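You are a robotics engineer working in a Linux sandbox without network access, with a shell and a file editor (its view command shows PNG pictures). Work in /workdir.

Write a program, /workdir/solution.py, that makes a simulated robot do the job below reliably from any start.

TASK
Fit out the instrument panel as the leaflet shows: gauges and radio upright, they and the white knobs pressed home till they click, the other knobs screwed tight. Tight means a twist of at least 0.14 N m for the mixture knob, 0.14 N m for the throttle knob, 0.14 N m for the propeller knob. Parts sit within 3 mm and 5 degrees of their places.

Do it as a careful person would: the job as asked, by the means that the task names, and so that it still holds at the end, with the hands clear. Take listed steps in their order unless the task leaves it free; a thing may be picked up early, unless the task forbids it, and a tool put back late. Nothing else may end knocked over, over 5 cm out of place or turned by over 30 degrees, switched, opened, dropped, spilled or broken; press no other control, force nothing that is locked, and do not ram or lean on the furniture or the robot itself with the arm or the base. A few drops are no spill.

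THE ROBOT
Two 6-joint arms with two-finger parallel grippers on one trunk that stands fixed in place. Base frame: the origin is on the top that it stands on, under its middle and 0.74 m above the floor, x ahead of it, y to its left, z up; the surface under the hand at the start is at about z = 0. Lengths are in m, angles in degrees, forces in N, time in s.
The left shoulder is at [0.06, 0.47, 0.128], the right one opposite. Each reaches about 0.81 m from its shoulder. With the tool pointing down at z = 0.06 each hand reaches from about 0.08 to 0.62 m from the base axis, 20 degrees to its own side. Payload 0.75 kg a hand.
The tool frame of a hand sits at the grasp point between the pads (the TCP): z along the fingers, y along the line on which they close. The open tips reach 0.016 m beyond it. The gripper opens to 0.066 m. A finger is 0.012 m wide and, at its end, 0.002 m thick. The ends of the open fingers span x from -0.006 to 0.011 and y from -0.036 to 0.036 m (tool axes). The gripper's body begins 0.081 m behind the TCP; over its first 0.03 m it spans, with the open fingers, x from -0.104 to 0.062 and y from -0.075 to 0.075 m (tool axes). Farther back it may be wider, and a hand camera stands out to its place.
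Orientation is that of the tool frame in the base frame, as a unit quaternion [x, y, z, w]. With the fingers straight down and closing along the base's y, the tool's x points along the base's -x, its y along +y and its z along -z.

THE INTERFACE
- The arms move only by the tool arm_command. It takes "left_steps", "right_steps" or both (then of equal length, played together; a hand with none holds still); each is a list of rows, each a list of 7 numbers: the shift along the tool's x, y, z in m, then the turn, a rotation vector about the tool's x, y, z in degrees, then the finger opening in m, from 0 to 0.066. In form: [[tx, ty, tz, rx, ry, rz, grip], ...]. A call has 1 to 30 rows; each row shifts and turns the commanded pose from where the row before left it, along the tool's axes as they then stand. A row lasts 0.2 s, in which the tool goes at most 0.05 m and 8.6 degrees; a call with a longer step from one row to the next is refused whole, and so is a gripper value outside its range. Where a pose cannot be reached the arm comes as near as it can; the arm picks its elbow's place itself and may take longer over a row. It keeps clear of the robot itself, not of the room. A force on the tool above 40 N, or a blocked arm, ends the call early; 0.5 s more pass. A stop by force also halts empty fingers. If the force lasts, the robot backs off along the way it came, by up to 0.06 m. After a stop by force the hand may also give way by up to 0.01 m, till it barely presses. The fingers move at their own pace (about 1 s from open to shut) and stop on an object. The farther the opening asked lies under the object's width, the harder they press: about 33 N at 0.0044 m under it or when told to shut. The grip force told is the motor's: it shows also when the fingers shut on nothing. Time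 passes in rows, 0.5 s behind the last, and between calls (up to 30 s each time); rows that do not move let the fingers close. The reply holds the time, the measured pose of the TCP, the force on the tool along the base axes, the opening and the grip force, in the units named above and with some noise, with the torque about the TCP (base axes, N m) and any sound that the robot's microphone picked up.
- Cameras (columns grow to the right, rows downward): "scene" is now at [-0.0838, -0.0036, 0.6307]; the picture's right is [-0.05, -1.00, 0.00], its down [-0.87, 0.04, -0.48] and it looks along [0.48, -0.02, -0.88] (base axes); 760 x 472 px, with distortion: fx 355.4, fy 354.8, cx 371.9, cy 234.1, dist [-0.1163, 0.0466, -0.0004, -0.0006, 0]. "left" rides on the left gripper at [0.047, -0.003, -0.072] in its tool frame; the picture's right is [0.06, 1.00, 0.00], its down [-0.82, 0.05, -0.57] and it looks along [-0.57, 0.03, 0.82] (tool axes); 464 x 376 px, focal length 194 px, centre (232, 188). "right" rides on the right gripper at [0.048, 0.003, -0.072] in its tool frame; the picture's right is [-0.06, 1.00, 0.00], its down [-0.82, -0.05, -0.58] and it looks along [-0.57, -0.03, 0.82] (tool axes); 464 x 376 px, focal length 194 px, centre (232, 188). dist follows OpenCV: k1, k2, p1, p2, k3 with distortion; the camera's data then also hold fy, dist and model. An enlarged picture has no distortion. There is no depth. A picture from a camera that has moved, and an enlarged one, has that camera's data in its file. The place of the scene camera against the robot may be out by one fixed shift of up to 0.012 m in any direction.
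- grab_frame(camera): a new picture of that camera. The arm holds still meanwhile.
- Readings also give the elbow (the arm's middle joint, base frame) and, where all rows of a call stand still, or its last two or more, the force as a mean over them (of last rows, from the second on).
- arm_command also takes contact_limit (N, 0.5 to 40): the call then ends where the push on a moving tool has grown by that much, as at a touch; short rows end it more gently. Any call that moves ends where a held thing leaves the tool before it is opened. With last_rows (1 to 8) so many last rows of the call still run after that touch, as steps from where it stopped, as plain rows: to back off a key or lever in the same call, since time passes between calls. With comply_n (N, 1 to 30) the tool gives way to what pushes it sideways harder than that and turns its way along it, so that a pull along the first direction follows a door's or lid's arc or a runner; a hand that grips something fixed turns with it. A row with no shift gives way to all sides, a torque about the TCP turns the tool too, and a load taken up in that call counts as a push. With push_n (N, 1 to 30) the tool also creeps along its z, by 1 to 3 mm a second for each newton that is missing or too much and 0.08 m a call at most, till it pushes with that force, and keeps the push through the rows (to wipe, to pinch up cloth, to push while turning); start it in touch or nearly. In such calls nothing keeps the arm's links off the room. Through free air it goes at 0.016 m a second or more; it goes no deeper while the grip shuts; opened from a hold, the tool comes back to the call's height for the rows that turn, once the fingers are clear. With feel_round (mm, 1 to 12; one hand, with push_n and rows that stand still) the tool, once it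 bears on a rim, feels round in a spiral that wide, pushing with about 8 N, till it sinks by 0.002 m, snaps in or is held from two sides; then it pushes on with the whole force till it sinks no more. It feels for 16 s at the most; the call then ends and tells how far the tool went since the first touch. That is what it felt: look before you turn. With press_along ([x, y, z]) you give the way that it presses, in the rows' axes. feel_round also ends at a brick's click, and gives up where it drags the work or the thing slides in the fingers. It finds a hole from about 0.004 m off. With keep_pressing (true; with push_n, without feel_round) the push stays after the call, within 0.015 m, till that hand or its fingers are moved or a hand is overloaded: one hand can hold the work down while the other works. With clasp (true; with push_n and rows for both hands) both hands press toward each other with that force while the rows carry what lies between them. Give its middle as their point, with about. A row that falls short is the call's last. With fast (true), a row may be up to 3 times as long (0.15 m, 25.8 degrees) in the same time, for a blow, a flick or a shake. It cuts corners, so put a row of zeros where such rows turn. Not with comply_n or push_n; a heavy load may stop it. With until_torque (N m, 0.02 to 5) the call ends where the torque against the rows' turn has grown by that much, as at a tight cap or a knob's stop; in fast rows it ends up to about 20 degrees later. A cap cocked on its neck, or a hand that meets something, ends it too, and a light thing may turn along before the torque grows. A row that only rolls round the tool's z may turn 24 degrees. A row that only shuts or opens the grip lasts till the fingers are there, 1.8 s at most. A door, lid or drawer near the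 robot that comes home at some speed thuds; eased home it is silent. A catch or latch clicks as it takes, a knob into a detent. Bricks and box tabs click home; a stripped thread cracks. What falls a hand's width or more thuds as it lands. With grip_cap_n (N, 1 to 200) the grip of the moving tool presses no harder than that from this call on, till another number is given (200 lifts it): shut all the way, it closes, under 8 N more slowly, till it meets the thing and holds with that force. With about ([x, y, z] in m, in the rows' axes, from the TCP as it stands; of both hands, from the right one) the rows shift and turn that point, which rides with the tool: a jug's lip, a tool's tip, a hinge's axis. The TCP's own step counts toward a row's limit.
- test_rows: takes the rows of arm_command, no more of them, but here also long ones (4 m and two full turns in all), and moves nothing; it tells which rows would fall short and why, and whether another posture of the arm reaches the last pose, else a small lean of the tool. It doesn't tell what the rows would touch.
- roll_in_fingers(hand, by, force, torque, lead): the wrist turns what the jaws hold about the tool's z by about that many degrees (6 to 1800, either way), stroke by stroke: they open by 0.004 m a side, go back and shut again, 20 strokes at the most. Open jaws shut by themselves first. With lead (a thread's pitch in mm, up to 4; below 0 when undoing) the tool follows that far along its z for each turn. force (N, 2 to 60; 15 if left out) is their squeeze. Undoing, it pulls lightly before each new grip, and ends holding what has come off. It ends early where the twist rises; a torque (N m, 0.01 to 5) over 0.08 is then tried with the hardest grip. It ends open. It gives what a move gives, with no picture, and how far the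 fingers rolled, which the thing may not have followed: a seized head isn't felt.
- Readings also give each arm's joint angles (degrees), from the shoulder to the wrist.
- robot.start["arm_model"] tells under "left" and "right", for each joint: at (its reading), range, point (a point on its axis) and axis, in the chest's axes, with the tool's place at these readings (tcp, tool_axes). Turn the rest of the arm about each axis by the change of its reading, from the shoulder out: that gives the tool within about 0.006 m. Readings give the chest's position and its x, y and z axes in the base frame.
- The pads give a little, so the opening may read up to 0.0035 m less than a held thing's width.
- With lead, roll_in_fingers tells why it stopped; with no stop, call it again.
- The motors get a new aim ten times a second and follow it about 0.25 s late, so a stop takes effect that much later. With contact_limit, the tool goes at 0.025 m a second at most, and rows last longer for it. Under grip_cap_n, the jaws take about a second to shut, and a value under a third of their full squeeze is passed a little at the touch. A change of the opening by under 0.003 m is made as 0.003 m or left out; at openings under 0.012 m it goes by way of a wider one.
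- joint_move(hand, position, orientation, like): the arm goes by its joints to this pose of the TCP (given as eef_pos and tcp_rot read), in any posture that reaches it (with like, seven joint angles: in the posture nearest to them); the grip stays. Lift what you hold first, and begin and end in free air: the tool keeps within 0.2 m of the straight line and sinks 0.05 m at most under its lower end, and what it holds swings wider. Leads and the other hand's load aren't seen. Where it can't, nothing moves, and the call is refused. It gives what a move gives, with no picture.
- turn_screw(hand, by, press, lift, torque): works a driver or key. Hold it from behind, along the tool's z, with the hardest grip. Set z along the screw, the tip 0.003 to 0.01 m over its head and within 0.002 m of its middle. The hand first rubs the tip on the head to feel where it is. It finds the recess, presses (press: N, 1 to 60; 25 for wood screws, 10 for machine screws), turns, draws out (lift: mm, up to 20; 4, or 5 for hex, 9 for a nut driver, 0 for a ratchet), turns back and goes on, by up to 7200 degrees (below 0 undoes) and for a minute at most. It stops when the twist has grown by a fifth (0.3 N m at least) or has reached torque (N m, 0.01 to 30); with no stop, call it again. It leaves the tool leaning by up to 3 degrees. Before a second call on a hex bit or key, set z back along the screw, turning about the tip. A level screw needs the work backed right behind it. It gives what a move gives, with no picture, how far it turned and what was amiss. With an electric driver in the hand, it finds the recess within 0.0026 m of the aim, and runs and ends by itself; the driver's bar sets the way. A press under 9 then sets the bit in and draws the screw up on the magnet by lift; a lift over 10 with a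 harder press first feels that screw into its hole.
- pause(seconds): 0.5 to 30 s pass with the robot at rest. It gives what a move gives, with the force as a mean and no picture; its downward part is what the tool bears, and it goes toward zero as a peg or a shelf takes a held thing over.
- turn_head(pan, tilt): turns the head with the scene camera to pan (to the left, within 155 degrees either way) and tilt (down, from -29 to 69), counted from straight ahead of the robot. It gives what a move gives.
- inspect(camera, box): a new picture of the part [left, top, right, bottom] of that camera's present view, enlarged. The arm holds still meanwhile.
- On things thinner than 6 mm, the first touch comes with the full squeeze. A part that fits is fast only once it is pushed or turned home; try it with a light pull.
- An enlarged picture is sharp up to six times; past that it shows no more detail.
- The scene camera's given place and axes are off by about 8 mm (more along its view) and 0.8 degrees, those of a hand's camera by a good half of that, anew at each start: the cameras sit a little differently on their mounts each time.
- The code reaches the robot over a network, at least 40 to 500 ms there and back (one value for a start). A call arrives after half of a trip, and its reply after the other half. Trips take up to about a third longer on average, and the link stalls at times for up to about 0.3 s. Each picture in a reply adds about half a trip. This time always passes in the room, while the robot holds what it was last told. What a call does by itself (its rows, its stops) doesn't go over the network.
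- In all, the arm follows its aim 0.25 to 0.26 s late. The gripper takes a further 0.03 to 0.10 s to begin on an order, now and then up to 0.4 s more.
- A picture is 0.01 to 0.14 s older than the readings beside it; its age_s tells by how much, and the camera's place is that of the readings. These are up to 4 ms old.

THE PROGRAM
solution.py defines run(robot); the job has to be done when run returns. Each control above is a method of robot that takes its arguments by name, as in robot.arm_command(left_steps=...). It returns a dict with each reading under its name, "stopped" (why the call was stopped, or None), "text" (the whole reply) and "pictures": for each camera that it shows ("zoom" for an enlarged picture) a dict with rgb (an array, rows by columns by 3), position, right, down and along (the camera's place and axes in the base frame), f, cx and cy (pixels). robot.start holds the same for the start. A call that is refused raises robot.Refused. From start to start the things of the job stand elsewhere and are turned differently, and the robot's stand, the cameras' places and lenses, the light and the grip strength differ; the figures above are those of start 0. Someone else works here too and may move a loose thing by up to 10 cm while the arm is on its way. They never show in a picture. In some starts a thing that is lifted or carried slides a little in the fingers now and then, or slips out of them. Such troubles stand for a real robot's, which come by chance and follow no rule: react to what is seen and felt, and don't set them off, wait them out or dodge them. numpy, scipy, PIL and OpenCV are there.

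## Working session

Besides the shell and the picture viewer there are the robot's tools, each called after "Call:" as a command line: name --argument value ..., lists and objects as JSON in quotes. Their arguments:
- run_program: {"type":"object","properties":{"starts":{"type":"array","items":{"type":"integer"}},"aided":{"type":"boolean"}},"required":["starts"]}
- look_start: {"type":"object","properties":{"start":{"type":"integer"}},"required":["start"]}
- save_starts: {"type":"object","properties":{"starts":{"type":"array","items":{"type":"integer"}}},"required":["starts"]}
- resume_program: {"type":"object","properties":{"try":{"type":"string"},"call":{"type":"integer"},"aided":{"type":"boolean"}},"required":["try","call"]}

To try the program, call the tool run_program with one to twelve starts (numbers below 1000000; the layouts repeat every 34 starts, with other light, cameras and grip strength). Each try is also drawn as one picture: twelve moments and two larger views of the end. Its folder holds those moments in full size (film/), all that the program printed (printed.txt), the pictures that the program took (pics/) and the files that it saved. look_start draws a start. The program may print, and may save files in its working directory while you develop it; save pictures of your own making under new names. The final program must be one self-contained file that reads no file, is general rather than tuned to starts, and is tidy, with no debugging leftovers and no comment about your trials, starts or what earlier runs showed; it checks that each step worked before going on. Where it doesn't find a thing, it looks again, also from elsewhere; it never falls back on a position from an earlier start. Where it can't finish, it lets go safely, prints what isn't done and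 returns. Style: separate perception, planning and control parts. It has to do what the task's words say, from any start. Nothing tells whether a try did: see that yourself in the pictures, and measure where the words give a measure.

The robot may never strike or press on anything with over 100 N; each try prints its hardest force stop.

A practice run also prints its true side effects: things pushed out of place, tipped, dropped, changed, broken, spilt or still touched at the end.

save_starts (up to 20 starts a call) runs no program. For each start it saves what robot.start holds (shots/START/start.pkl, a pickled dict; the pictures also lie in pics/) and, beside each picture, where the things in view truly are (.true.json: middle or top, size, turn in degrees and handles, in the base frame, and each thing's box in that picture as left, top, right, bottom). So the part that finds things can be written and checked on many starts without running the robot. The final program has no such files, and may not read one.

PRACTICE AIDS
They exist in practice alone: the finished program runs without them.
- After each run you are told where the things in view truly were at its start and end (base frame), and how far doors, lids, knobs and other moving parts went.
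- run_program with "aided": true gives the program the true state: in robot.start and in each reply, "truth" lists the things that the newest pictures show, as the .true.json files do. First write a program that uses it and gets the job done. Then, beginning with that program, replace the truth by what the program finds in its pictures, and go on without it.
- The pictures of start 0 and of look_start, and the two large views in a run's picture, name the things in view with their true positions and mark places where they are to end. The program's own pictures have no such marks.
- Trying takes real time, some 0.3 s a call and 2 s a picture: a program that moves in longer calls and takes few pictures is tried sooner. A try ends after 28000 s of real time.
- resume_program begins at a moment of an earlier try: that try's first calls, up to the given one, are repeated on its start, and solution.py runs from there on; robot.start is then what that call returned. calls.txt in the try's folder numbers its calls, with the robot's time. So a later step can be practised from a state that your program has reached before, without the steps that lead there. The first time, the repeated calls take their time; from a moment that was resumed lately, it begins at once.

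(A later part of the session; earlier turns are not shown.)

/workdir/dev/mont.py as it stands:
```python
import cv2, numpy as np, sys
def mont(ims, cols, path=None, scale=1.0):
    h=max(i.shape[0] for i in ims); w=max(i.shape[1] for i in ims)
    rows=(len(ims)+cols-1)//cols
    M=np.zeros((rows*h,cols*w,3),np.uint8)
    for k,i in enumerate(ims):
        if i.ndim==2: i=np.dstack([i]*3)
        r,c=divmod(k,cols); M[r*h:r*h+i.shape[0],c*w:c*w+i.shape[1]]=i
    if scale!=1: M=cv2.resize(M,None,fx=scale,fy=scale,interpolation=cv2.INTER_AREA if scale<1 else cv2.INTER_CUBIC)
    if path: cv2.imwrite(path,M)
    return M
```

View /workdir/tmp/m0.png

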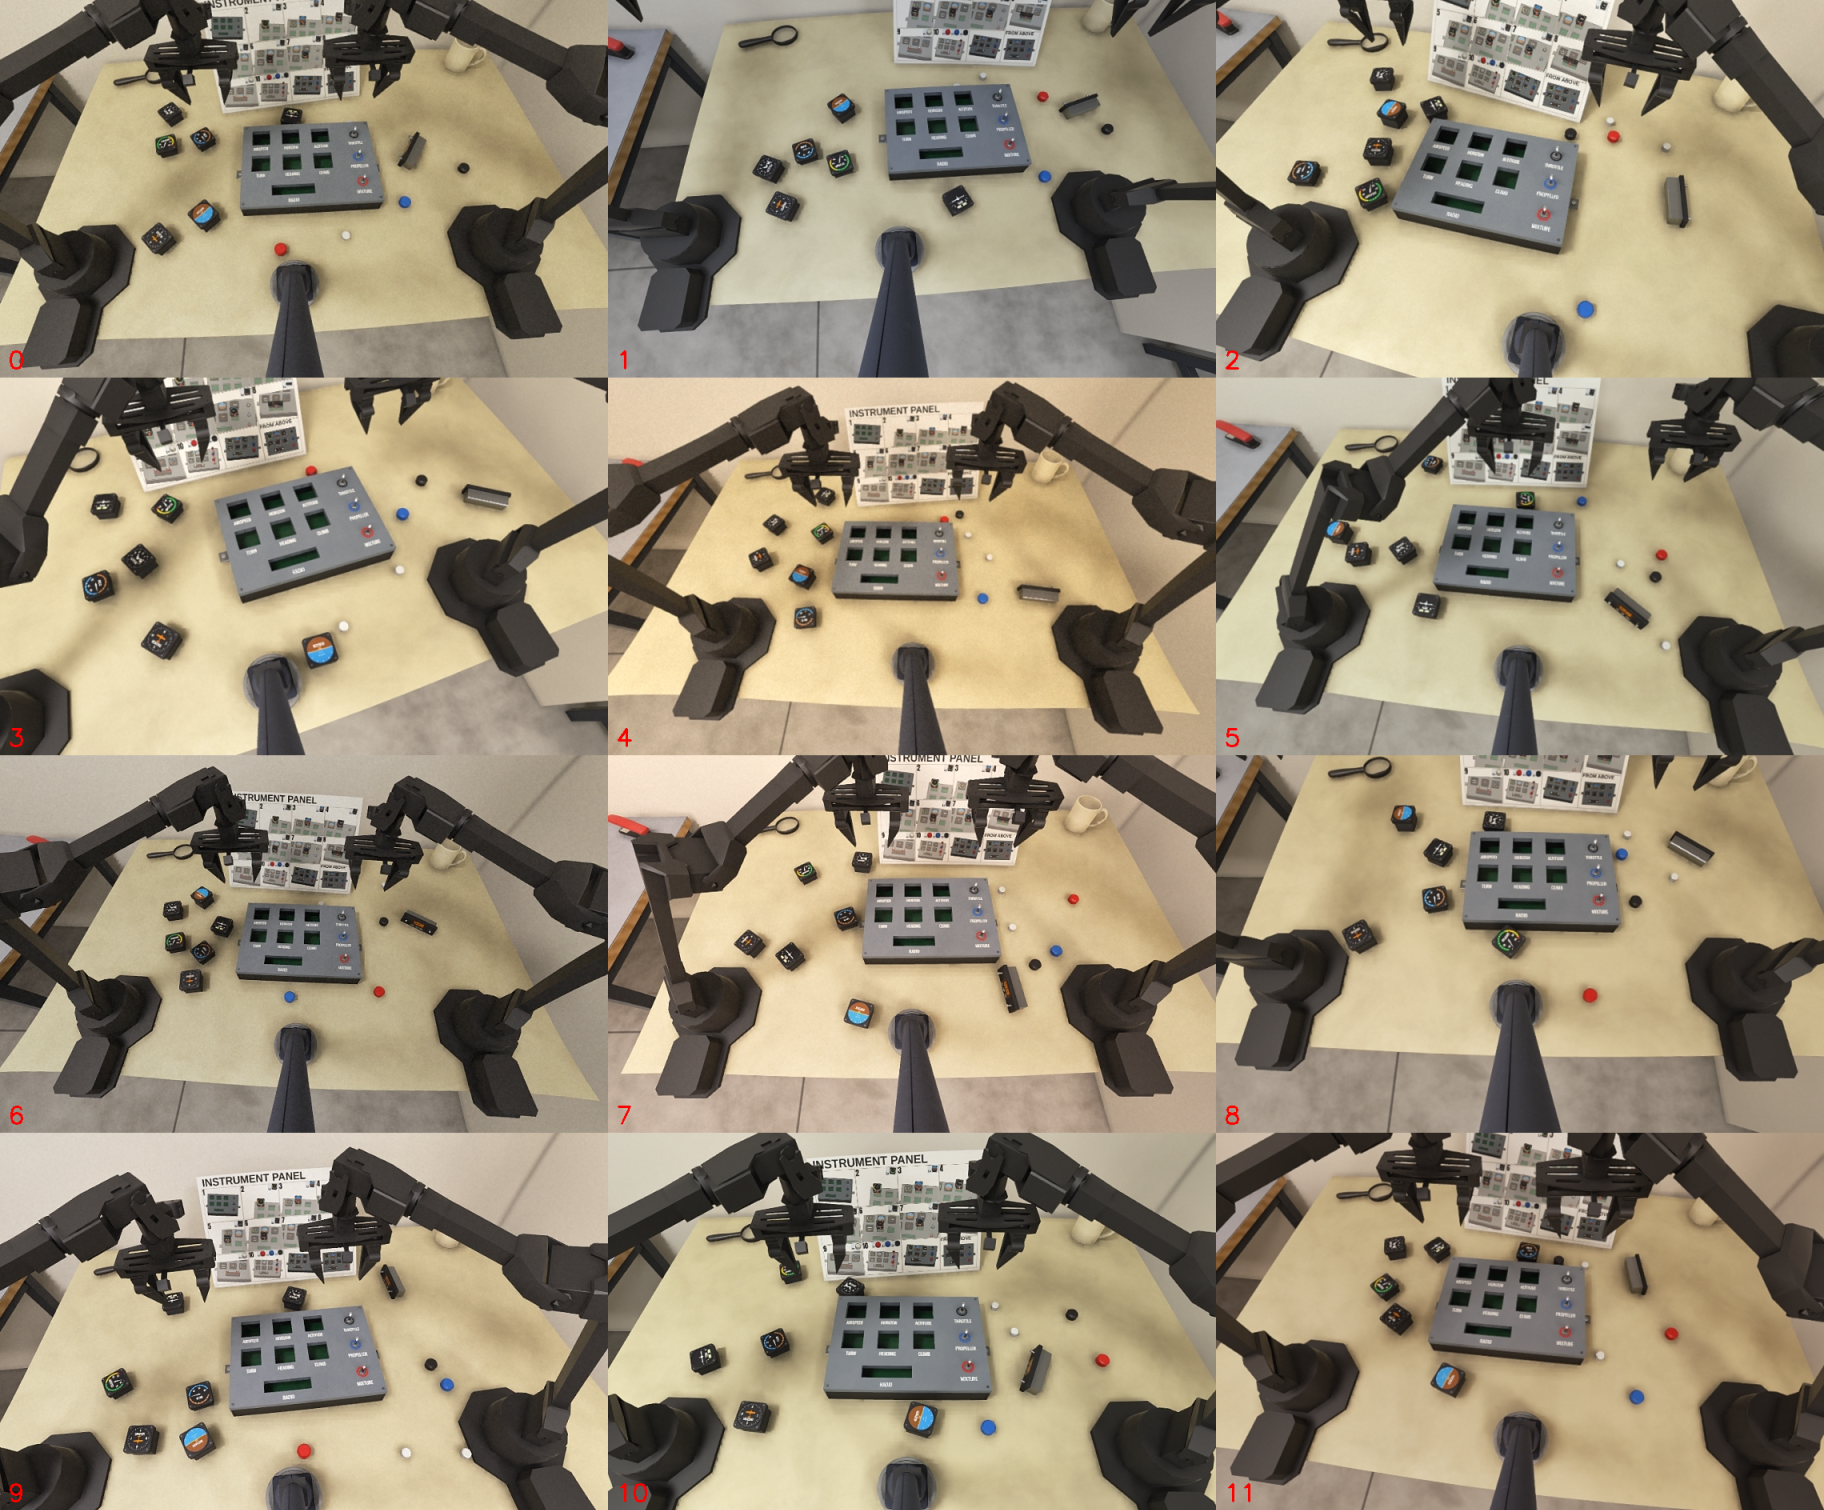

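View /workdir/tmp/m1.png

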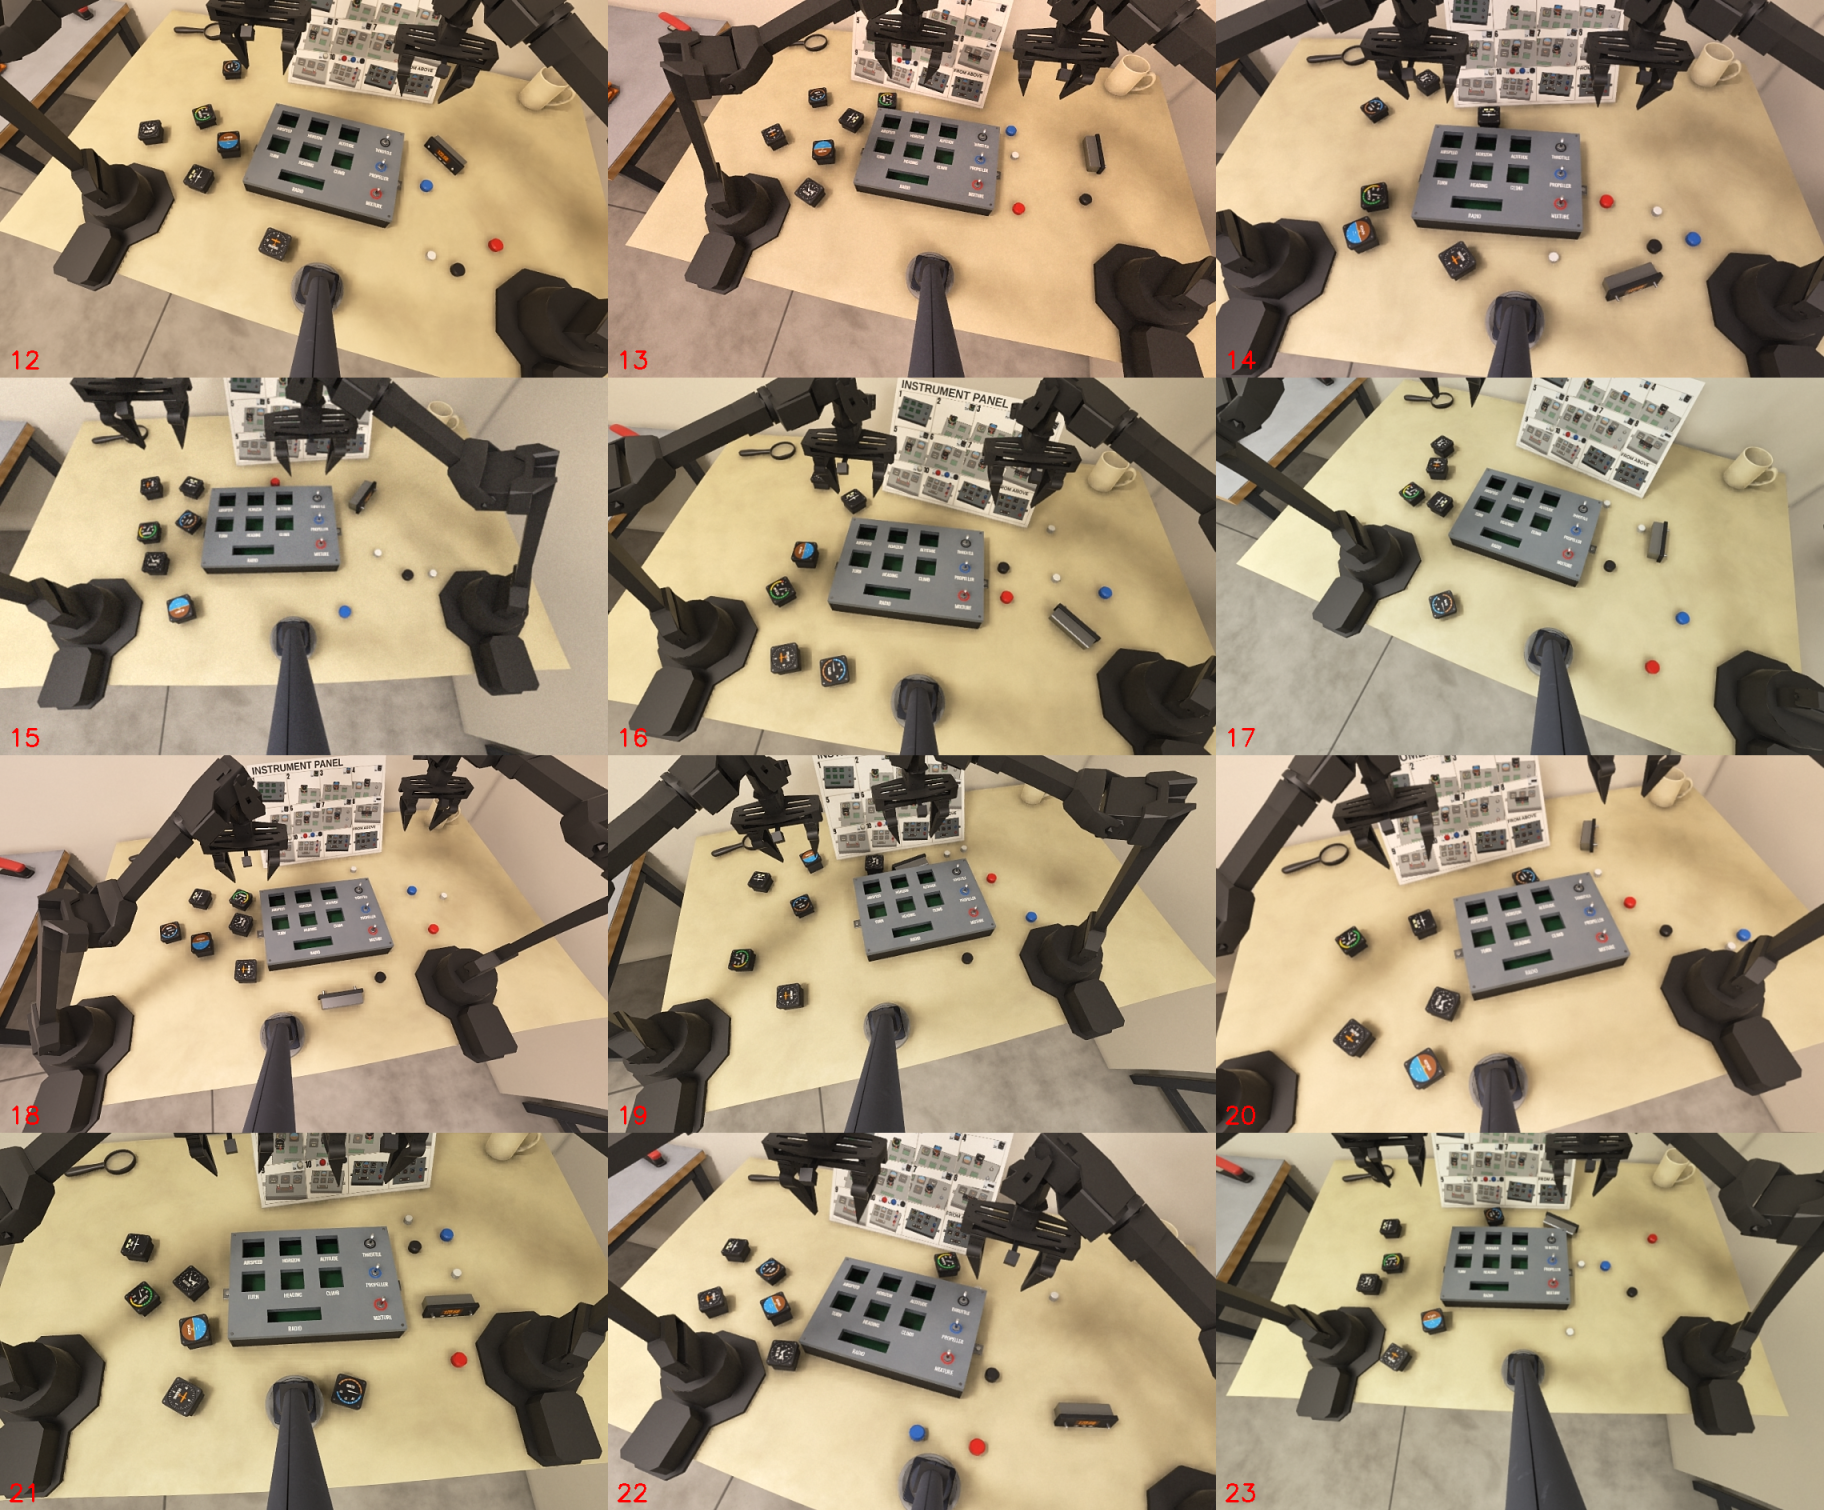

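```bash
cd /workdir; python3 -c "
import pickle,json,numpy as np
from collections import defaultdict
D=defaultdict(list)
for s in range(34):
    t=json.load(open(f'shots/{s}/pics/000_scene.true.json'))['things']
    for x in t: D[x['name']].append((s,x))
for n,l in D.items():
    c=np.array([x['centre'] for s,x in l])
    print(n,len(l),c.min(0),c.max(0),set(tuple(x['size']) for s,x in l),set(x['tilt'] for s,x in l), set(k for s,x in l for k in x))
for s,x in D['radio module']: print(s,x['centre'],x['yaw'],x['tilt'],x['foot_top_z'])
"
```

```text
airspeed gauge 34 [ 0.136 -0.082  0.017] [0.517 0.502 0.017] {(0.054, 0.054, 0.033)} {0} {'size', 'box', 'name', 'centre', 'tilt', 'foot_top_z', 'yaw'}
horizon gauge 33 [ 0.028 -0.096  0.023] [0.57  0.523 0.023] {(0.054, 0.054, 0.045)} {0} {'size', 'box', 'name', 'centre', 'tilt', 'foot_top_z', 'yaw'}
altitude gauge 34 [ 0.121 -0.054  0.02 ] [0.577 0.513 0.02 ] {(0.054, 0.054, 0.039)} {0} {'size', 'box', 'name', 'centre', 'tilt', 'foot_top_z', 'yaw'}
turn gauge 34 [ 0.067 -0.135  0.018] [0.545 0.609 0.018] {(0.054, 0.054, 0.036)} {0} {'size', 'box', 'name', 'centre', 'tilt', 'foot_top_z', 'yaw'}
heading gauge 34 [0.021 0.071 0.021] [0.439 0.564 0.021] {(0.054, 0.054, 0.042)} {0} {'size', 'box', 'name', 'centre', 'tilt', 'foot_top_z', 'yaw'}
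climb gauge 34 [ 0.015 -0.168  0.015] [0.594 0.555 0.015] {(0.054, 0.054, 0.03)} {0} {'size', 'box', 'name', 'centre', 'tilt', 'foot_top_z', 'yaw'}
radio module 34 [ 0.069 -0.615  0.016] [ 0.572 -0.108  0.016] {(0.11, 0.034, 0.046)} {80} {'size', 'box', 'name', 'centre', 'tilt', 'foot_top_z', 'yaw'}
radio knob 68 [ 0.009 -0.574  0.007] [0.551 0.114 0.007] {(0.019, 0.018, 0.014)} {0} {'size', 'box', 'name', 'centre', 'tilt', 'foot_top_z', 'yaw'}
mixture knob 34 [ 0.028 -0.538  0.01 ] [0.486 0.043 0.01 ] {(0.028, 0.027, 0.02)} {0} {'size', 'box', 'name', 'centre', 'tilt', 'foot_top_z', 'yaw'}
throttle knob 34 [ 0.048 -0.578  0.01 ] [0.553 0.006 0.01 ] {(0.028, 0.027, 0.02)} {0} {'size', 'box', 'name', 'centre', 'tilt', 'foot_top_z', 'yaw'}
propeller knob 34 [ 0.065 -0.623  0.01 ] [0.491 0.044 0.01 ] {(0.028, 0.027, 0.02)} {0} {'size', 'box', 'name', 'centre', 'tilt', 'foot_top_z', 'yaw'}
leaflet 32 [ 0.58  -0.233  0.133] [0.658 0.224 0.133] {(0.42, 0.193, 0.265)} {0} {'size', 'box', 'name', 'centre', 'tilt', 'foot_top_z', 'yaw'}
magnifying glass 3 [0.69  0.38  0.009] [0.69  0.48  0.009] {(0.19, 0.083, 0.018)} {0} {'size', 'box', 'name', 'centre', 'tilt', 'foot_top_z', 'handles', 'yaw'}
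mug 2 [ 0.69  -0.51   0.048] [ 0.69  -0.41   0.048] {(0.116, 0.078, 0.095)} {0} {'size', 'box', 'name', 'centre', 'tilt', 'foot_top_z', 'handles', 'yaw'}
0 [0.331, -0.331, 0.016] 145.0 80 [-0.004, 0.037]
1 [0.357, -0.518, 0.016] 108.0 80 [-0.004, 0.037]
2 [0.339, -0.24, 0.016] 3.0 80 [-0.004, 0.037]
3 [0.251, -0.615, 0.016] 58.0 80 [-0.004, 0.037]
4 [0.196, -0.347, 0.016] 83.0 80 [-0.004, 0.037]
5 [0.163, -0.246, 0.016] -129.0 80 [-0.004, 0.037]
6 [0.385, -0.382, 0.016] -120.0 80 [-0.004, 0.037]
7 [0.101, -0.237, 0.016] -174.0 80 [-0.004, 0.037]
8 [0.406, -0.438, 0.016] 53.0 80 [-0.004, 0.037]
9 [0.515, -0.335, 0.016] -178.0 80 [-0.004, 0.037]
10 [0.235, -0.275, 0.016] 153.0 80 [-0.004, 0.037]
11 [0.431, -0.258, 0.016] 6.0 80 [-0.004, 0.037]
12 [0.403, -0.233, 0.016] -128.0 80 [-0.004, 0.037]
13 [0.404, -0.387, 0.016] 2.0 80 [-0.004, 0.037]
14 [0.086, -0.213, 0.016] -68.0 80 [-0.004, 0.037]
15 [0.398, -0.212, 0.016] -36.0 80 [-0.004, 0.037]
16 [0.2, -0.325, 0.016] 48.0 80 [-0.004, 0.037]
17 [0.369, -0.186, 0.016] 1.0 80 [-0.004, 0.037]
18 [0.069, -0.153, 0.016] 89.0 80 [-0.004, 0.037]
19 [0.449, -0.158, 0.016] 102.0 80 [-0.004, 0.037]
20 [0.572, -0.389, 0.016] -26.0 80 [-0.004, 0.037]
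21 [0.177, -0.325, 0.016] -90.0 80 [-0.004, 0.037]
22 [0.199, -0.248, 0.016] -76.0 80 [-0.004, 0.037]
23 [0.455, -0.108, 0.016] 62.0 80 [-0.004, 0.037]
24 [0.236, -0.279, 0.016] -24.0 80 [-0.004, 0.037]
25 [0.199, -0.319, 0.016] 34.0 80 [-0.004, 0.037]
26 [0.33, -0.49, 0.016] 50.0 80 [-0.004, 0.037]
27 [0.128, -0.185, 0.016] -63.0 80 [-0.004, 0.037]
28 [0.404, -0.218, 0.016] -6.0 80 [-0.004, 0.037]
29 [0.325, -0.327, 0.016] 104.0 80 [-0.004, 0.037]
30 [0.32, -0.358, 0.016] -63.0 80 [-0.004, 0.037]
31 [0.381, -0.555, 0.016] -14.0 80 [-0.004, 0.037]
32 [0.298, -0.421, 0.016] 88.0 80 [-0.004, 0.037]
33 [0.195, -0.244, 0.016] -108.0 80 [-0.004, 0.037]
```

```bash
cd /workdir; cat > solution.py <<'E'
import numpy as np, cv2, time, pickle
from scipy.spatial.transform import Rotation as Ro
def save(r,name):
    p=r['pictures']['zoom']
    print(name,p['rgb'].shape,{k:v for k,v in p.items() if k!='rgb'})
    cv2.imwrite(name+'.png',p['rgb'][:,:,::-1])
def run(robot):
    print(dir(robot))
    print(robot.start.get('truth'))
    r=robot.arm_command(left_steps=[[0,0.05,0,0,0,0,0.066]]*6,right_steps=[[0,-0.05,0,0,0,0,0.066]]*6)
    print(r['text']); print(r.keys(), r['pictures'].keys())
    r=robot.turn_head(pan=0,tilt=35)
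    print(r['text']); print(r.keys(), r['pictures'].keys())
    r=robot.grab_frame(camera='scene')
    print(r['text'])
    save(robot.inspect(camera='scene',box=[270,150,490,300]),'leaf')
    for i,b in enumerate([[275,150,385,225],[375,150,485,225],[275,215,385,290],[375,215,485,290]]):
        save(robot.inspect(camera='scene',box=b),'leaf%d'%i)
    r=robot.turn_head(pan=0,tilt=60)
    r=robot.inspect(camera='scene',box=[290,130,510,280]); print(r['text']); save(r,'panel')
    print(r.get('truth'))
E
```

```text
(no output)
```

Call:
run_program --starts '[0]' --aided true

```text
start 0: the program ran to its end; ended at 8 s after 10 calls; force stops 0; side effects: none; picture: runs/004_start0/film.png
truly, at the start (base frame, m): airspeed gauge middle [0.383, 0.33, 0.017], turned 105.0 degrees; horizon gauge middle [0.166, 0.201, 0.023], turned 134.0 degrees; altitude gauge middle [0.496, 0.338, 0.02], turned -138.0 degrees; turn gauge middle [0.454, -0.014, 0.018], turned 75.0 degrees; heading gauge middle [0.114, 0.301, 0.021], turned 45.0 degrees; climb gauge middle [0.399, 0.232, 0.015], turned 34.0 degrees; radio module middle [0.331, -0.331, 0.016], turned 145.0 degrees; radio knob middle [0.108, -0.123, 0.007], turned -165.0 degrees; radio knob middle [0.439, -0.18, 0.007], turned -163.0 degrees; mixture knob middle [0.083, 0.027, 0.01], turned 112.0 degrees; throttle knob middle [0.272, -0.465, 0.01], turned 157.0 degrees; propeller knob middle [0.183, -0.279, 0.01], turned -37.0 degrees; leaflet middle [0.625, -0.008, 0.133], turned -83.0 degrees
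truly, at the end (base frame, m): airspeed gauge middle [0.383, 0.33, 0.017], turned 105.0 degrees; horizon gauge middle [0.166, 0.201, 0.023], turned 134.0 degrees; altitude gauge middle [0.496, 0.338, 0.02], turned -138.0 degrees; turn gauge middle [0.454, -0.014, 0.018], turned 75.0 degrees; heading gauge middle [0.114, 0.301, 0.021], turned 45.0 degrees; climb gauge middle [0.399, 0.232, 0.015], turned 34.0 degrees; radio module middle [0.331, -0.331, 0.016], turned 145.0 degrees; radio knob middle [0.108, -0.123, 0.007], turned -165.0 degrees; radio knob middle [0.439, -0.18, 0.007], turned -163.0 degrees; mixture knob middle [0.083, 0.027, 0.01], turned 112.0 degrees; throttle knob middle [0.272, -0.465, 0.01], turned 157.0 degrees; propeller knob middle [0.183, -0.279, 0.01], turned -37.0 degrees; magnifying glass middle [0.69, 0.48, 0.009], turned -78.0 degrees; mug middle [0.69, -0.61, 0.048], turned -110.0 degrees
]), 'along': array([ 8.183e-01,  6.000e-04, -5.748e-01]), 'f': 2214.1, 'cx': 644.0, 'cy': 119.8, 'age_s': 0.021}
leaf3 (473, 760, 3) {'position': array([-5.360e-02,  1.000e-04,  6.729e-01]), 'right': array([ 7.e-04, -1.e+00,  0.e+00]), 'down': array([-5.748e-01, -4.000e-04, -8.183e-01]), 'along': array([ 8.183e-01,  6.000e-04, -5.748e-01]), 'f': 2203.8, 'cx': 14.3, 'cy': 119.8, 'age_s': 0.043}
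3.07 times; it has an f, cx and cy of its own
panel (473, 760, 3) {'position': array([-0.0822,  0.    ,  0.632 ]), 'right': array([ 7.e-04, -1.e+00,  0.e+00]), 'down': array([-8.666e-01, -6.000e-04, -4.990e-01]), 'along': array([ 4.990e-01,  4.000e-04, -8.666e-01]), 'f': 1091.2, 'cx': 289.6, 'cy': 328.5, 'age_s': 0.028}
[{'name': 'airspeed gauge', 'centre': [0.383, 0.33, 0.017], 'size': [0.054, 0.054, 0.033], 'yaw': 105.0, 'tilt': 0, 'foot_top_z': [0.0, 0.033]}, {'name': 'horizon gauge', 'centre': [0.166, 0.201, 0.023], 'size': [0.054, 0.054, 0.045], 'yaw': 134.0, 'tilt': 0, 'foot_top_z': [0.0, 0.045]}, {'name': 'altitude gauge', 'centre': [0.496, 0.338, 0.02], 'size': [0.054, 0.054, 0.039], 'yaw': -138.0, 'tilt': 0, 'foot_top_z': [0.0, 0.039]}, {'name': 'turn gauge', 'centre': [0.454, -0.014, 0.018], 'size': [0.054, 0.054, 0.036], 'yaw': 75.0, 'tilt': 0, 'foot_top_z': [0.0, 0.036]}, {'name': 'heading gauge', 'centre': [0.114, 0.301, 0.021], 'size': [0.054, 0.054, 0.042], 'yaw': 45.0, 'tilt': 0, 'foot_top_z': [0.0, 0.042]}, {'name': 'climb gauge', 'centre': [0.399, 0.232, 0.015], 'size': [0.054, 0.054, 0.03], 'yaw': 34.0, 'tilt': 0, 'foot_top_z': [0.0, 0.03]}, {'name': 'radio module', 'centre': [0.331, -0.331, 0.016], 'size': [0.11, 0.034, 0.046], 'yaw': 145.0, 'tilt': 80, 'foot_top_z': [-0.004, 0.037]}, {'name': 'radio knob', 'centre': [0.439, -0.18, 0.007], 'size': [0.019, 0.018, 0.014], 'yaw': -163.0, 'tilt': 0, 'foot_top_z': [0.0, 0.015]}, {'name': 'throttle knob', 'centre': [0.272, -0.465, 0.01], 'size': [0.028, 0.027, 0.02], 'yaw': 157.0, 'tilt': 0, 'foot_top_z': [0.0, 0.02]}, {'name': 'propeller knob', 'centre': [0.183, -0.279, 0.01], 'size': [0.028, 0.027, 0.02], 'yaw': -37.0, 'tilt': 0, 'foot_top_z': [0.0, 0.02]}, {'name': 'magnifying glass', 'centre': [0.69, 0.48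, 0.009], 'size': [0.19, 0.083, 0.018], 'yaw': -78.0, 'tilt': 0, 'foot_top_z': [0.0, 0.018], 'handles': [[0.68, 0.527, 0.009]]}, {'name': 'mug', 'centre': [0.69, -0.61, 0.048], 'size': [0.116, 0.078, 0.095], 'yaw': -110.0, 'tilt': 0, 'foot_top_z': [0.0, 0.095], 'handles': [[0.672, -0.661, 0.056]]}]
```

```bash
cd /workdir; ls runs/004_start0 runs/004_start0/*/; cat runs/004_start0/calls.txt; grep -v "^\[{" runs/004_start0/printed.txt | cut -c1-600 | head -90
```

```text
runs/004_start0:
calls.txt
film
film.png
leaf.png
leaf0.png
leaf1.png
leaf2.png
leaf3.png
panel.png
pics
printed.txt
solution.py

runs/004_start0/film/:
00_0s.png
01_0s.png
02_0s.png
03_4s.png
04_4s.png
05_4s.png
06_4s.png
07_4s.png
08_4s.png
09_8s.png
10_8s.png
11_8s.png

runs/004_start0/pics/:
000_left.json
000_left.png
000_right.json
000_right.png
000_scene.json
000_scene.png
003_scene.json
003_scene.png
004_zoom.json
004_zoom.png
005_zoom.json
005_zoom.png
006_zoom.json
006_zoom.png
007_zoom.json
007_zoom.png
008_zoom.json
008_zoom.png
010_zoom.json
010_zoom.png
1 1.9 s arm_command
2 3.4 s turn_head
3 3.7 s grab_frame
4 4.1 s inspect
5 4.5 s inspect
6 4.9 s inspect
7 5.3 s inspect
8 5.7 s inspect
9 7.4 s turn_head
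10 7.6 s inspect
['Refused', '__class__', '__delattr__', '__dict__', '__dir__', '__doc__', '__eq__', '__firstlineno__', '__format__', '__ge__', '__getattr__', '__getattribute__', '__getstate__', '__gt__', '__hash__', '__init__', '__init_subclass__', '__le__', '__lt__', '__module__', '__ne__', '__new__', '__reduce__', '__reduce_ex__', '__repr__', '__setattr__', '__sizeof__', '__static_attributes__', '__str__', '__subclasshook__', '__weakref__', '_answer', '_n', 'start']
time: 1.9
left_eef_pos: [0.3234, 0.45, 0.2472]
left_tcp_rot: [0.002, 1.0, -0.002, -0.005]
left_wrist_force: [12.5, -2.1, 4.9]
left_wrist_torque: [-0.07, -0.41, 0.03]
left_grip_width: 0.066
left_grasp_force: 0.0
left_joint angles: [4.1, -17.5, 0.0, 104.6, 0.3, 93.5, 3.9]
left_elbow: [0.027, 0.4718, 0.4318]
right_eef_pos: [0.3261, -0.4471, 0.2467]
right_tcp_rot: [-0.002, 1.0, 0.003, -0.009]
right_wrist_force: [12.8, 1.1, 6.2]
right_wrist_torque: [0.03, -0.3, 0.01]
right_grip_width: 0.066
right_grasp_force: 0.1
right_joint angles: [4.6, -16.7, 0.0, 104.0, 0.3, 93.7, 4.3]
right_elbow: [0.0309, -0.472, 0.433]
left joints allow a turn about the tool's z of: [170.0, -170.0]
right joints allow a turn about the tool's z of: [170.0, -170.0]
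chest position: [0.0001, 0.0, 0.128]
chest axes: [[1.0, 0.0, 0.0], [0.0, 1.0, 0.0], [0.0, 0.0, 1.0]]
head pan, tilt: [-2.7, 61.1]
dict_keys(['stopped', 'text', 'time', 'left_eef_pos', 'left_tcp_rot', 'left_wrist_force', 'left_wrist_torque', 'left_grip_width', 'left_grasp_force', 'left_joint angles', 'left_elbow', 'right_eef_pos', 'right_tcp_rot', 'right_wrist_force', 'right_wrist_torque', 'right_grip_width', 'right_grasp_force', 'right_joint angles', 'right_elbow', "left joints allow a turn about the tool's z of", "right joints allow a turn about the tool's z of", 'chest position', 'chest axes', 'head pan, tilt', 'truth', 'pictures']) dict_keys([])
time: 3.4
left_eef_pos: [0.3232, 0.4522, 0.2469]
left_tcp_rot: [0.0, 1.0, -0.002, -0.006]
left_wrist_force: [10.3, -2.3, 2.7]
left_wrist_torque: [0.01, -0.38, 0.07]
left_grip_width: 0.066
left_grasp_force: 0.1
left_joint angles: [3.6, -17.5, 0.0, 104.7, 0.3, 93.5, 3.6]
left_elbow: [0.027, 0.4718, 0.4318]
right_eef_pos: [0.3258, -0.4495, 0.2465]
right_tcp_rot: [-0.001, 1.0, 0.003, -0.01]
right_wrist_force: [11.9, 1.6, 3.9]
right_wrist_torque: [-0.03, -0.37, -0.04]
right_grip_width: 0.066
right_grasp_force: 0.1
right_joint angles: [4.1, -16.7, 0.0, 104.1, 0.4, 93.7, 4.0]
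right_elbow: [0.0309, -0.472, 0.4319]
chest position: [0.0001, 0.0, 0.128]
chest axes: [[1.0, 0.0, 0.0], [0.0, 1.0, 0.0], [0.0, 0.0, 1.0]]
head pan, tilt: [0.0, 35.1]
dict_keys(['stopped', 'text', 'time', 'left_eef_pos', 'left_tcp_rot', 'left_wrist_force', 'left_wrist_torque', 'left_grip_width', 'left_grasp_force', 'left_joint angles', 'left_elbow', 'right_eef_pos', 'right_tcp_rot', 'right_wrist_force', 'right_wrist_torque', 'right_grip_width', 'right_grasp_force', 'right_joint angles', 'right_elbow', 'chest position', 'chest axes', 'head pan, tilt', 'truth', 'pictures']) dict_keys([])
taken
leaf (473, 760, 3) {'position': array([-5.360e-02,  1.000e-04,  6.729e-01]), 'right': array([ 7.e-04, -1.e+00,  0.e+00]), 'down': array([-5.748e-01, -4.000e-04, -8.183e-01]), 'along': array([ 8.183e-01,  6.000e-04, -5.748e-01]), 'f': 1097.4, 'cx': 353.7, 'cy': 264.9, 'age_s': 0.036}
leaf0 (473, 760, 3) {'position': array([-5.360e-02,  1.000e-04,  6.729e-01]), 'right': array([ 7.e-04, -1.e+00,  0.e+00]), 'down': array([-5.748e-01, -4.000e-04, -8.183e-01]), 'along': array([ 8.183e-01,  6.000e-04, -5.748e-01]), 'f': 2201.4, 'cx': 643.6, 'cy': 528.9, 'age_s': 0.034}
leaf1 (473, 760, 3) {'position': array([-5.360e-02,  1.000e-04,  6.729e-01]), 'right': array([ 7.e-04, -1.e+00,  0.e+00]), 'down': array([-5.748e-01, -4.000e-04, -8.183e-01]), 'along': array([ 8.183e-01,  6.000e-04, -5.748e-01]), 'f': 2191.1, 'cx': 15.4, 'cy': 528.5, 'age_s': 0.032}
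leaf2 (473, 760, 3) {'position': array([-5.360e-02,  1.000e-04,  6.729e-01]), 'right': array([ 7.e-04, -1.e+00,  0.e+00]), 'down': array([-5.748e-01, -4.000e-04, -8.183e-01]), 'along': array([ 8.183e-01,  6.000e-04, -5.748e-01]), 'f': 2214.1, 'cx': 644.0, 'cy': 119.8, 'age_s': 0.021}
leaf3 (473, 760, 3) {'position': array([-5.360e-02,  1.000e-04,  6.729e-01]), 'right': array([ 7.e-04, -1.e+00,  0.e+00]), 'down': array([-5.748e-01, -4.000e-04, -8.183e-01]), 'along': array([ 8.183e-01,  6.000e-04, -5.748e-01]), 'f': 2203.8, 'cx': 14.3, 'cy': 119.8, 'age_s': 0.043}
3.07 times; it has an f, cx and cy of its own
panel (473, 760, 3) {'position': array([-0.0822,  0.    ,  0.632 ]), 'right': array([ 7.e-04, -1.e+00,  0.e+00]), 'down': array([-8.666e-01, -6.000e-04, -4.990e-01]), 'along': array([ 4.990e-01,  4.000e-04, -8.666e-01]), 'f': 1091.2, 'cx': 289.6, 'cy': 328.5, 'age_s': 0.028}
```

View /workdir/runs/004_start0/leaf.png

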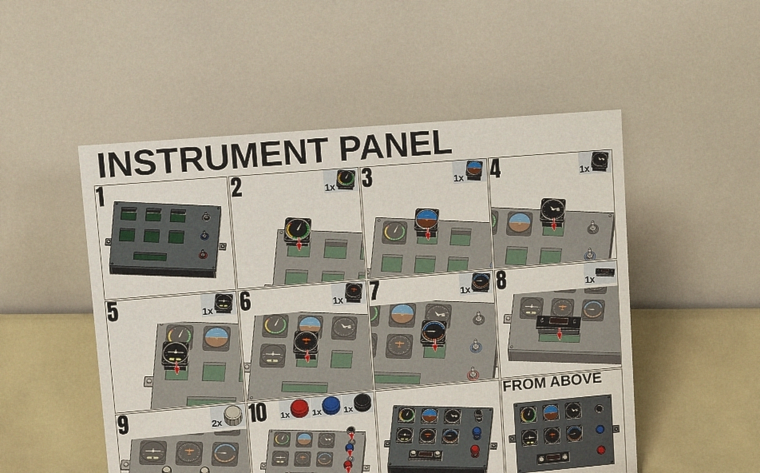

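View /workdir/runs/004_start0/panel.png

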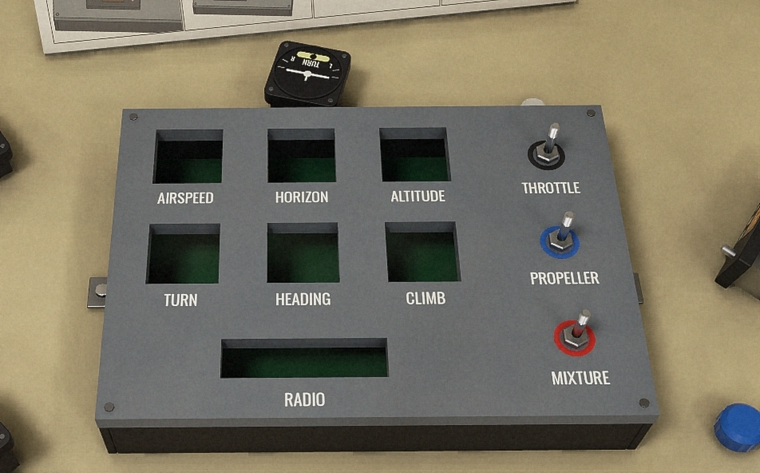

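```bash
cd /workdir; python3 -c "
import sys; sys.path.insert(0,'dev')
from mont import *
mont([cv2.imread(f'runs/004_start0/leaf{i}.png') for i in (2,3)],2,'tmp/a.png',1.25)"
```

```text
(no output)
```

View /workdir/tmp/a.png

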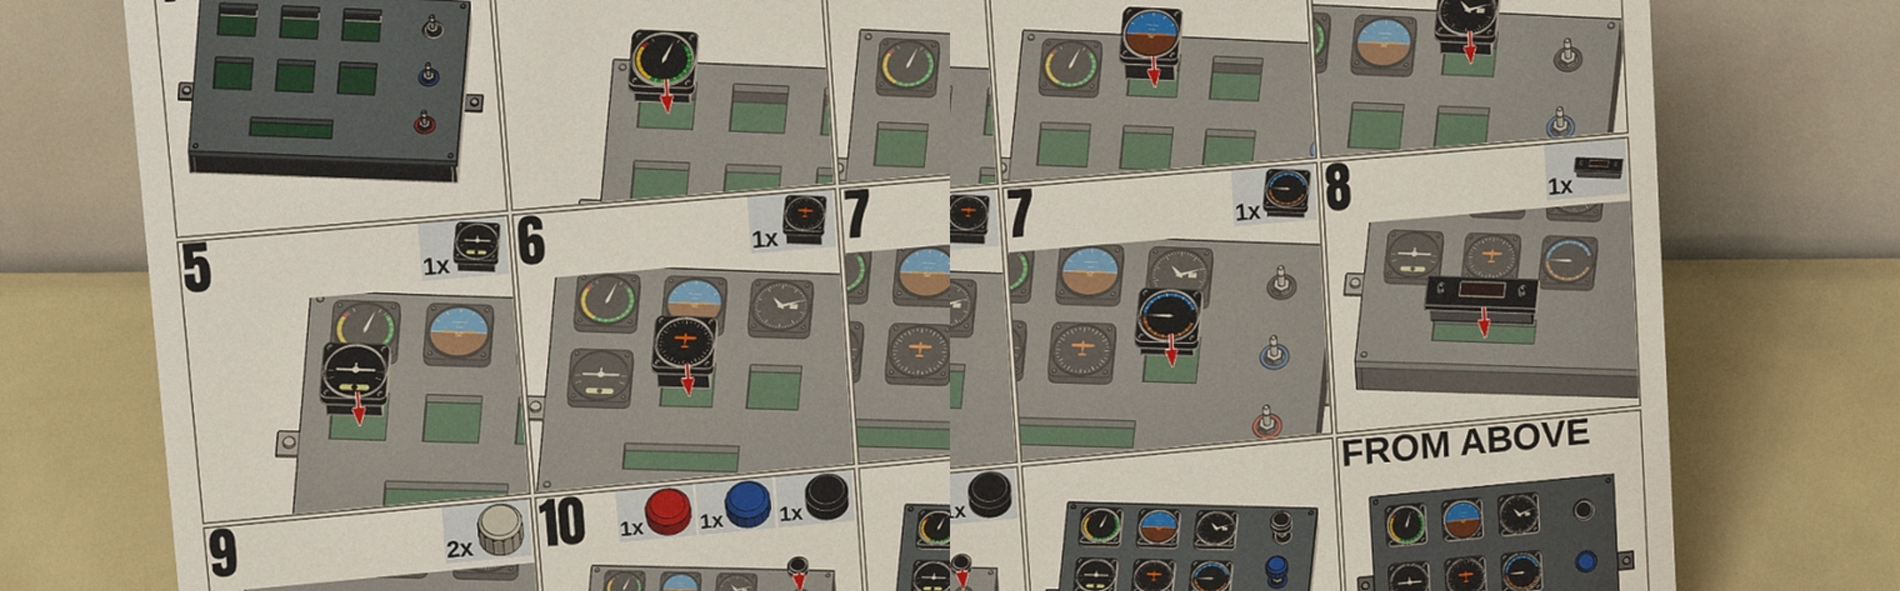

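View /workdir/runs/004_start0/film.png

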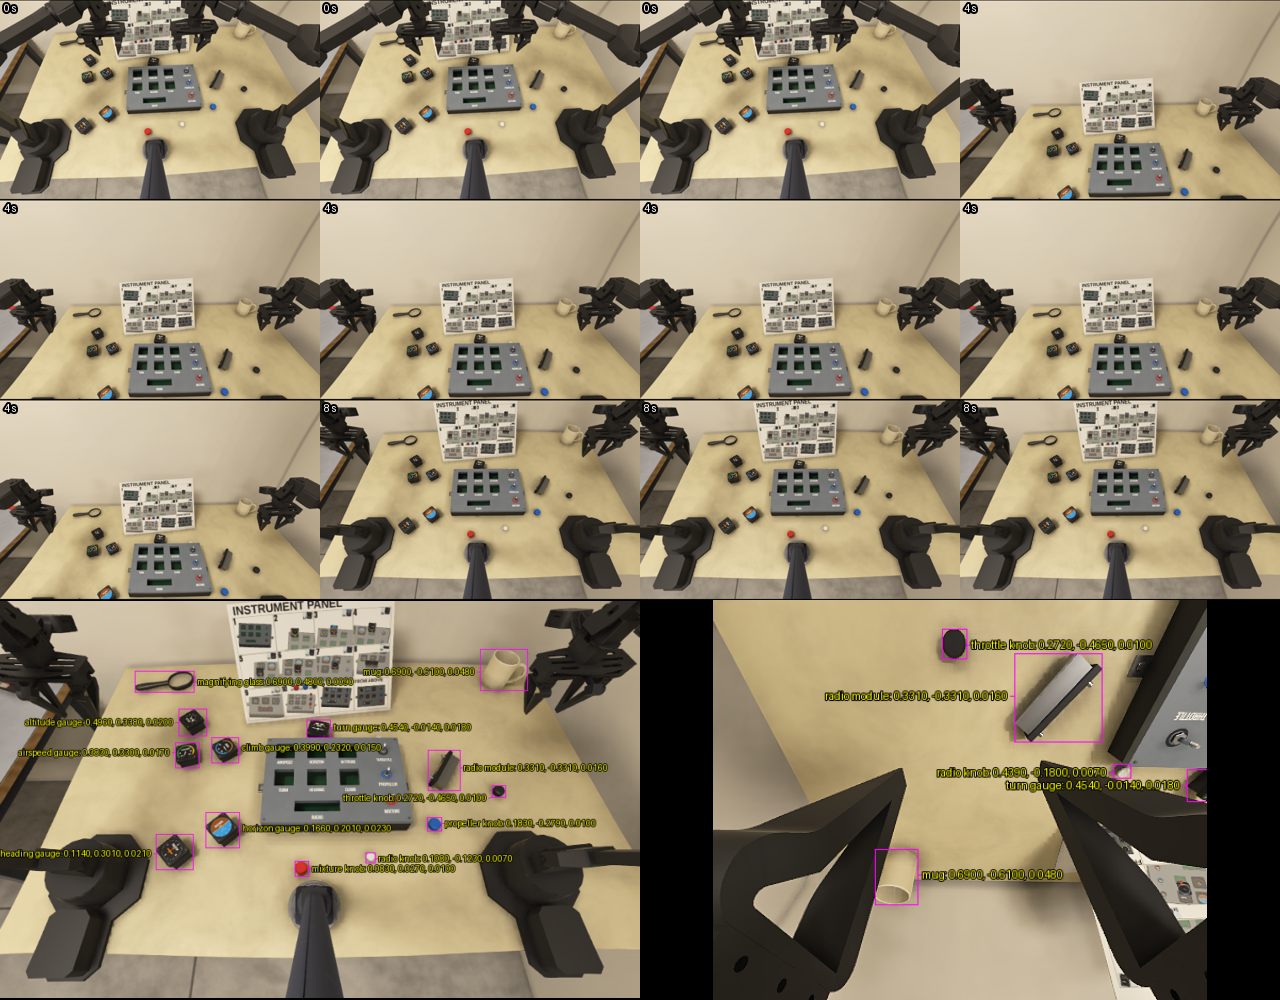

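```bash
cd /workdir; cat > dev/explib.py <<'E'
import numpy as np, cv2, time, pickle, math
from scipy.spatial.transform import Rotation as Ro
np.set_printoptions(precision=4,suppress=True,linewidth=160)
class Log:
    def __init__(s,robot):
        s.r=robot; s.last=dict(robot.start); s.items=[('start',{},s.strip(robot.start))]; s.Refused=robot.Refused; s.start=robot.start
    def strip(s,r):
        d=dict(r); d['pictures']={c:{k:v for k,v in p.items() if k!='rgb'} for c,p in r.get('pictures',{}).items()}
        return d
    def __getattr__(s,name):
        f=getattr(s.r,name)
        def g(**kw):
            t=time.time()
            r=f(**kw); d=s.strip(r); d['real']=time.time()-t
            s.items.append((name,kw,d))
            s.last.update({k:v for k,v in r.items()})
            return r
        return g
    def save(s): pickle.dump(s.items,open('log.pkl','wb'))
def pose(R,h):
    T=np.eye(4); T[:3,:3]=Ro.from_quat(R.last[h+'_tcp_rot']).as_matrix(); T[:3,3]=R.last[h+'_eef_pos']; return T
def down(p,yaw=0,tilt=0):
    T=np.eye(4); T[:3,:3]=Ro.from_euler('z',yaw,degrees=True).as_matrix()@np.diag([-1.,1,-1])@Ro.from_euler('y',tilt,degrees=True).as_matrix(); T[:3,3]=p; return T
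def rows(A,B,grip,step=0.03,ang=7,n=None):
    rv=Ro.from_matrix(A[:3,:3].T@B[:3,:3]).as_rotvec(); d=B[:3,3]-A[:3,3]
    n=n or max(1,int(np.ceil(max(np.linalg.norm(d)/step,np.degrees(np.linalg.norm(rv))/ang))))
    out=[]; Rm=A[:3,:3].copy()
    for i in range(n):
        out.append([*map(float,Rm.T@d/n),*map(float,np.degrees(rv)/n),float(grip)]); Rm=Rm@Ro.from_rotvec(rv/n).as_matrix()
    return out
def go(R,h,B,grip=0.066,hold=0,step=0.03,**kw):
    rr=rows(pose(R,h),B,grip,step=step)+[[0,0,0,0,0,0,grip]]*hold
    while rr:
        r=R.arm_command(**{h+'_steps':rr[:30]},**kw); rr=rr[30:]
        if r['stopped']: print('STOP',r['stopped']); break
    return r
def err(R,h,B):
    A=pose(R,h); return np.r_[(A[:3,3]-B[:3,3])*1000,np.degrees(Ro.from_matrix(A[:3,:3]@B[:3,:3].T).as_rotvec())].round(2)
def proj(p,X):
    d=np.asarray(X)-p['position']; z=d@p['along']; x=d@p['right']/z; y=d@p['down']/z
    if 'dist' in p:
        k1,k2,p1,p2,_=p['dist']; r2=x*x+y*y; f=1+k1*r2+k2*r2*r2; x,y=x*f+2*p1*x*y+p2*(r2+2*x*x),y*f+p1*(r2+2*y*y)+2*p2*x*y
    return np.array([p['cx']+p['f']*x,p['cy']+p.get('fy',p['f'])*y])
E
cat > dev/exp2.py <<'E'
def run(robot):
    R=Log(robot)
    try: main(R)
    finally: R.save()
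def main(R):
    truth={t['name']:t for t in R.start['truth']}
    R.arm_command(left_steps=[[0,0.05,0,0,0,0,0.066]]*6,right_steps=[[0,-0.05,0,0,0,0,0.066]]*6)
    sc=R.grab_frame(camera='scene')['pictures']['scene']
    for t in R.start['truth']:
        u,v=proj(sc,t['centre']); w=63
        if t['name']=='leaflet': continue
        R.inspect(camera='scene',box=[int(u-w),int(v-w*.62),int(u+w),int(v+w*.62)])
    for b in ([290,140,416,218],[370,140,496,218],[290,200,416,278],[370,200,496,278],[270,60,396,138],[350,60,476,138]):
        R.inspect(camera='scene',box=b)
    # tracking
    h='left'
    B=down([0.28,0.05,0.16])
    go(R,h,B); print('e',err(R,h,B))
    for i in range(3):
        R.arm_command(left_steps=[[0,0,0,0,0,0,0.066]]*2); print('hold',err(R,h,B),R.last['left_wrist_force'])
    for i in range(4):
        go(R,h,B,hold=1); print('corr',err(R,h,B),R.last['left_wrist_force'])
    for ax in range(3):
        for sg in (1,-1,1):
            o=[]
            for i in range(6):
                row=[0,0,0,0,0,0,0.066]; row[ax]=sg*0.001
                R.arm_command(left_steps=[row]); o.append(err(R,h,B)[:3].tolist())
            print('step',ax,sg,o)
    R.grab_frame(camera='left')
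    for p,yaw in (([0.28,0.05,0.11],0),([0.28,0.05,0.11],-90),([0.28,0.05,0.11],-170),([0.28,0.05,0.11],-90),([0.28,0.05,0.11],0),([0.28,0.05,0.11],80),([0.28,0.05,0.2],0),([0.3,-0.02,0.13],0),([0.22,0.0,0.13],0)):
        B=down(p,yaw); go(R,h,B); go(R,h,B,hold=2); print(p,yaw,err(R,h,B),R.last['left_joint angles'])
        R.grab_frame(camera='left')
    for n in ('horizon gauge','heading gauge','climb gauge','airspeed gauge','altitude gauge'):
        t=truth[n]; c=np.array(t['centre']); 
        B=down([c[0],c[1],0.13],0); go(R,h,B)
        B=down([c[0]-0.01,c[1],t['size'][2]+0.04],0,-30); go(R,h,B); go(R,h,B,hold=2); print(n,err(R,h,B))
        p=R.grab_frame(camera='left')['pictures']['left']
        u,v=proj(p,c+[0,0,t['size'][2]/2]); w=80
        R.inspect(camera='left',box=[int(u-w),int(v-w*.81),int(u+w),int(v+w*.81)])
        B=down([c[0],c[1],0.13],0); go(R,h,B)
    for g in (0.05,0.03,0.015,0.0):
        R.arm_command(left_steps=[[0,0,0,0,0,0,g]]); print(R.last['left_grip_width'],R.last['left_grasp_force'])
        R.grab_frame(camera='left')
    R.inspect(camera='left',box=[170,120,294,220])
E
cat dev/explib.py dev/exp2.py > solution.py
```

```text
(no output)
```

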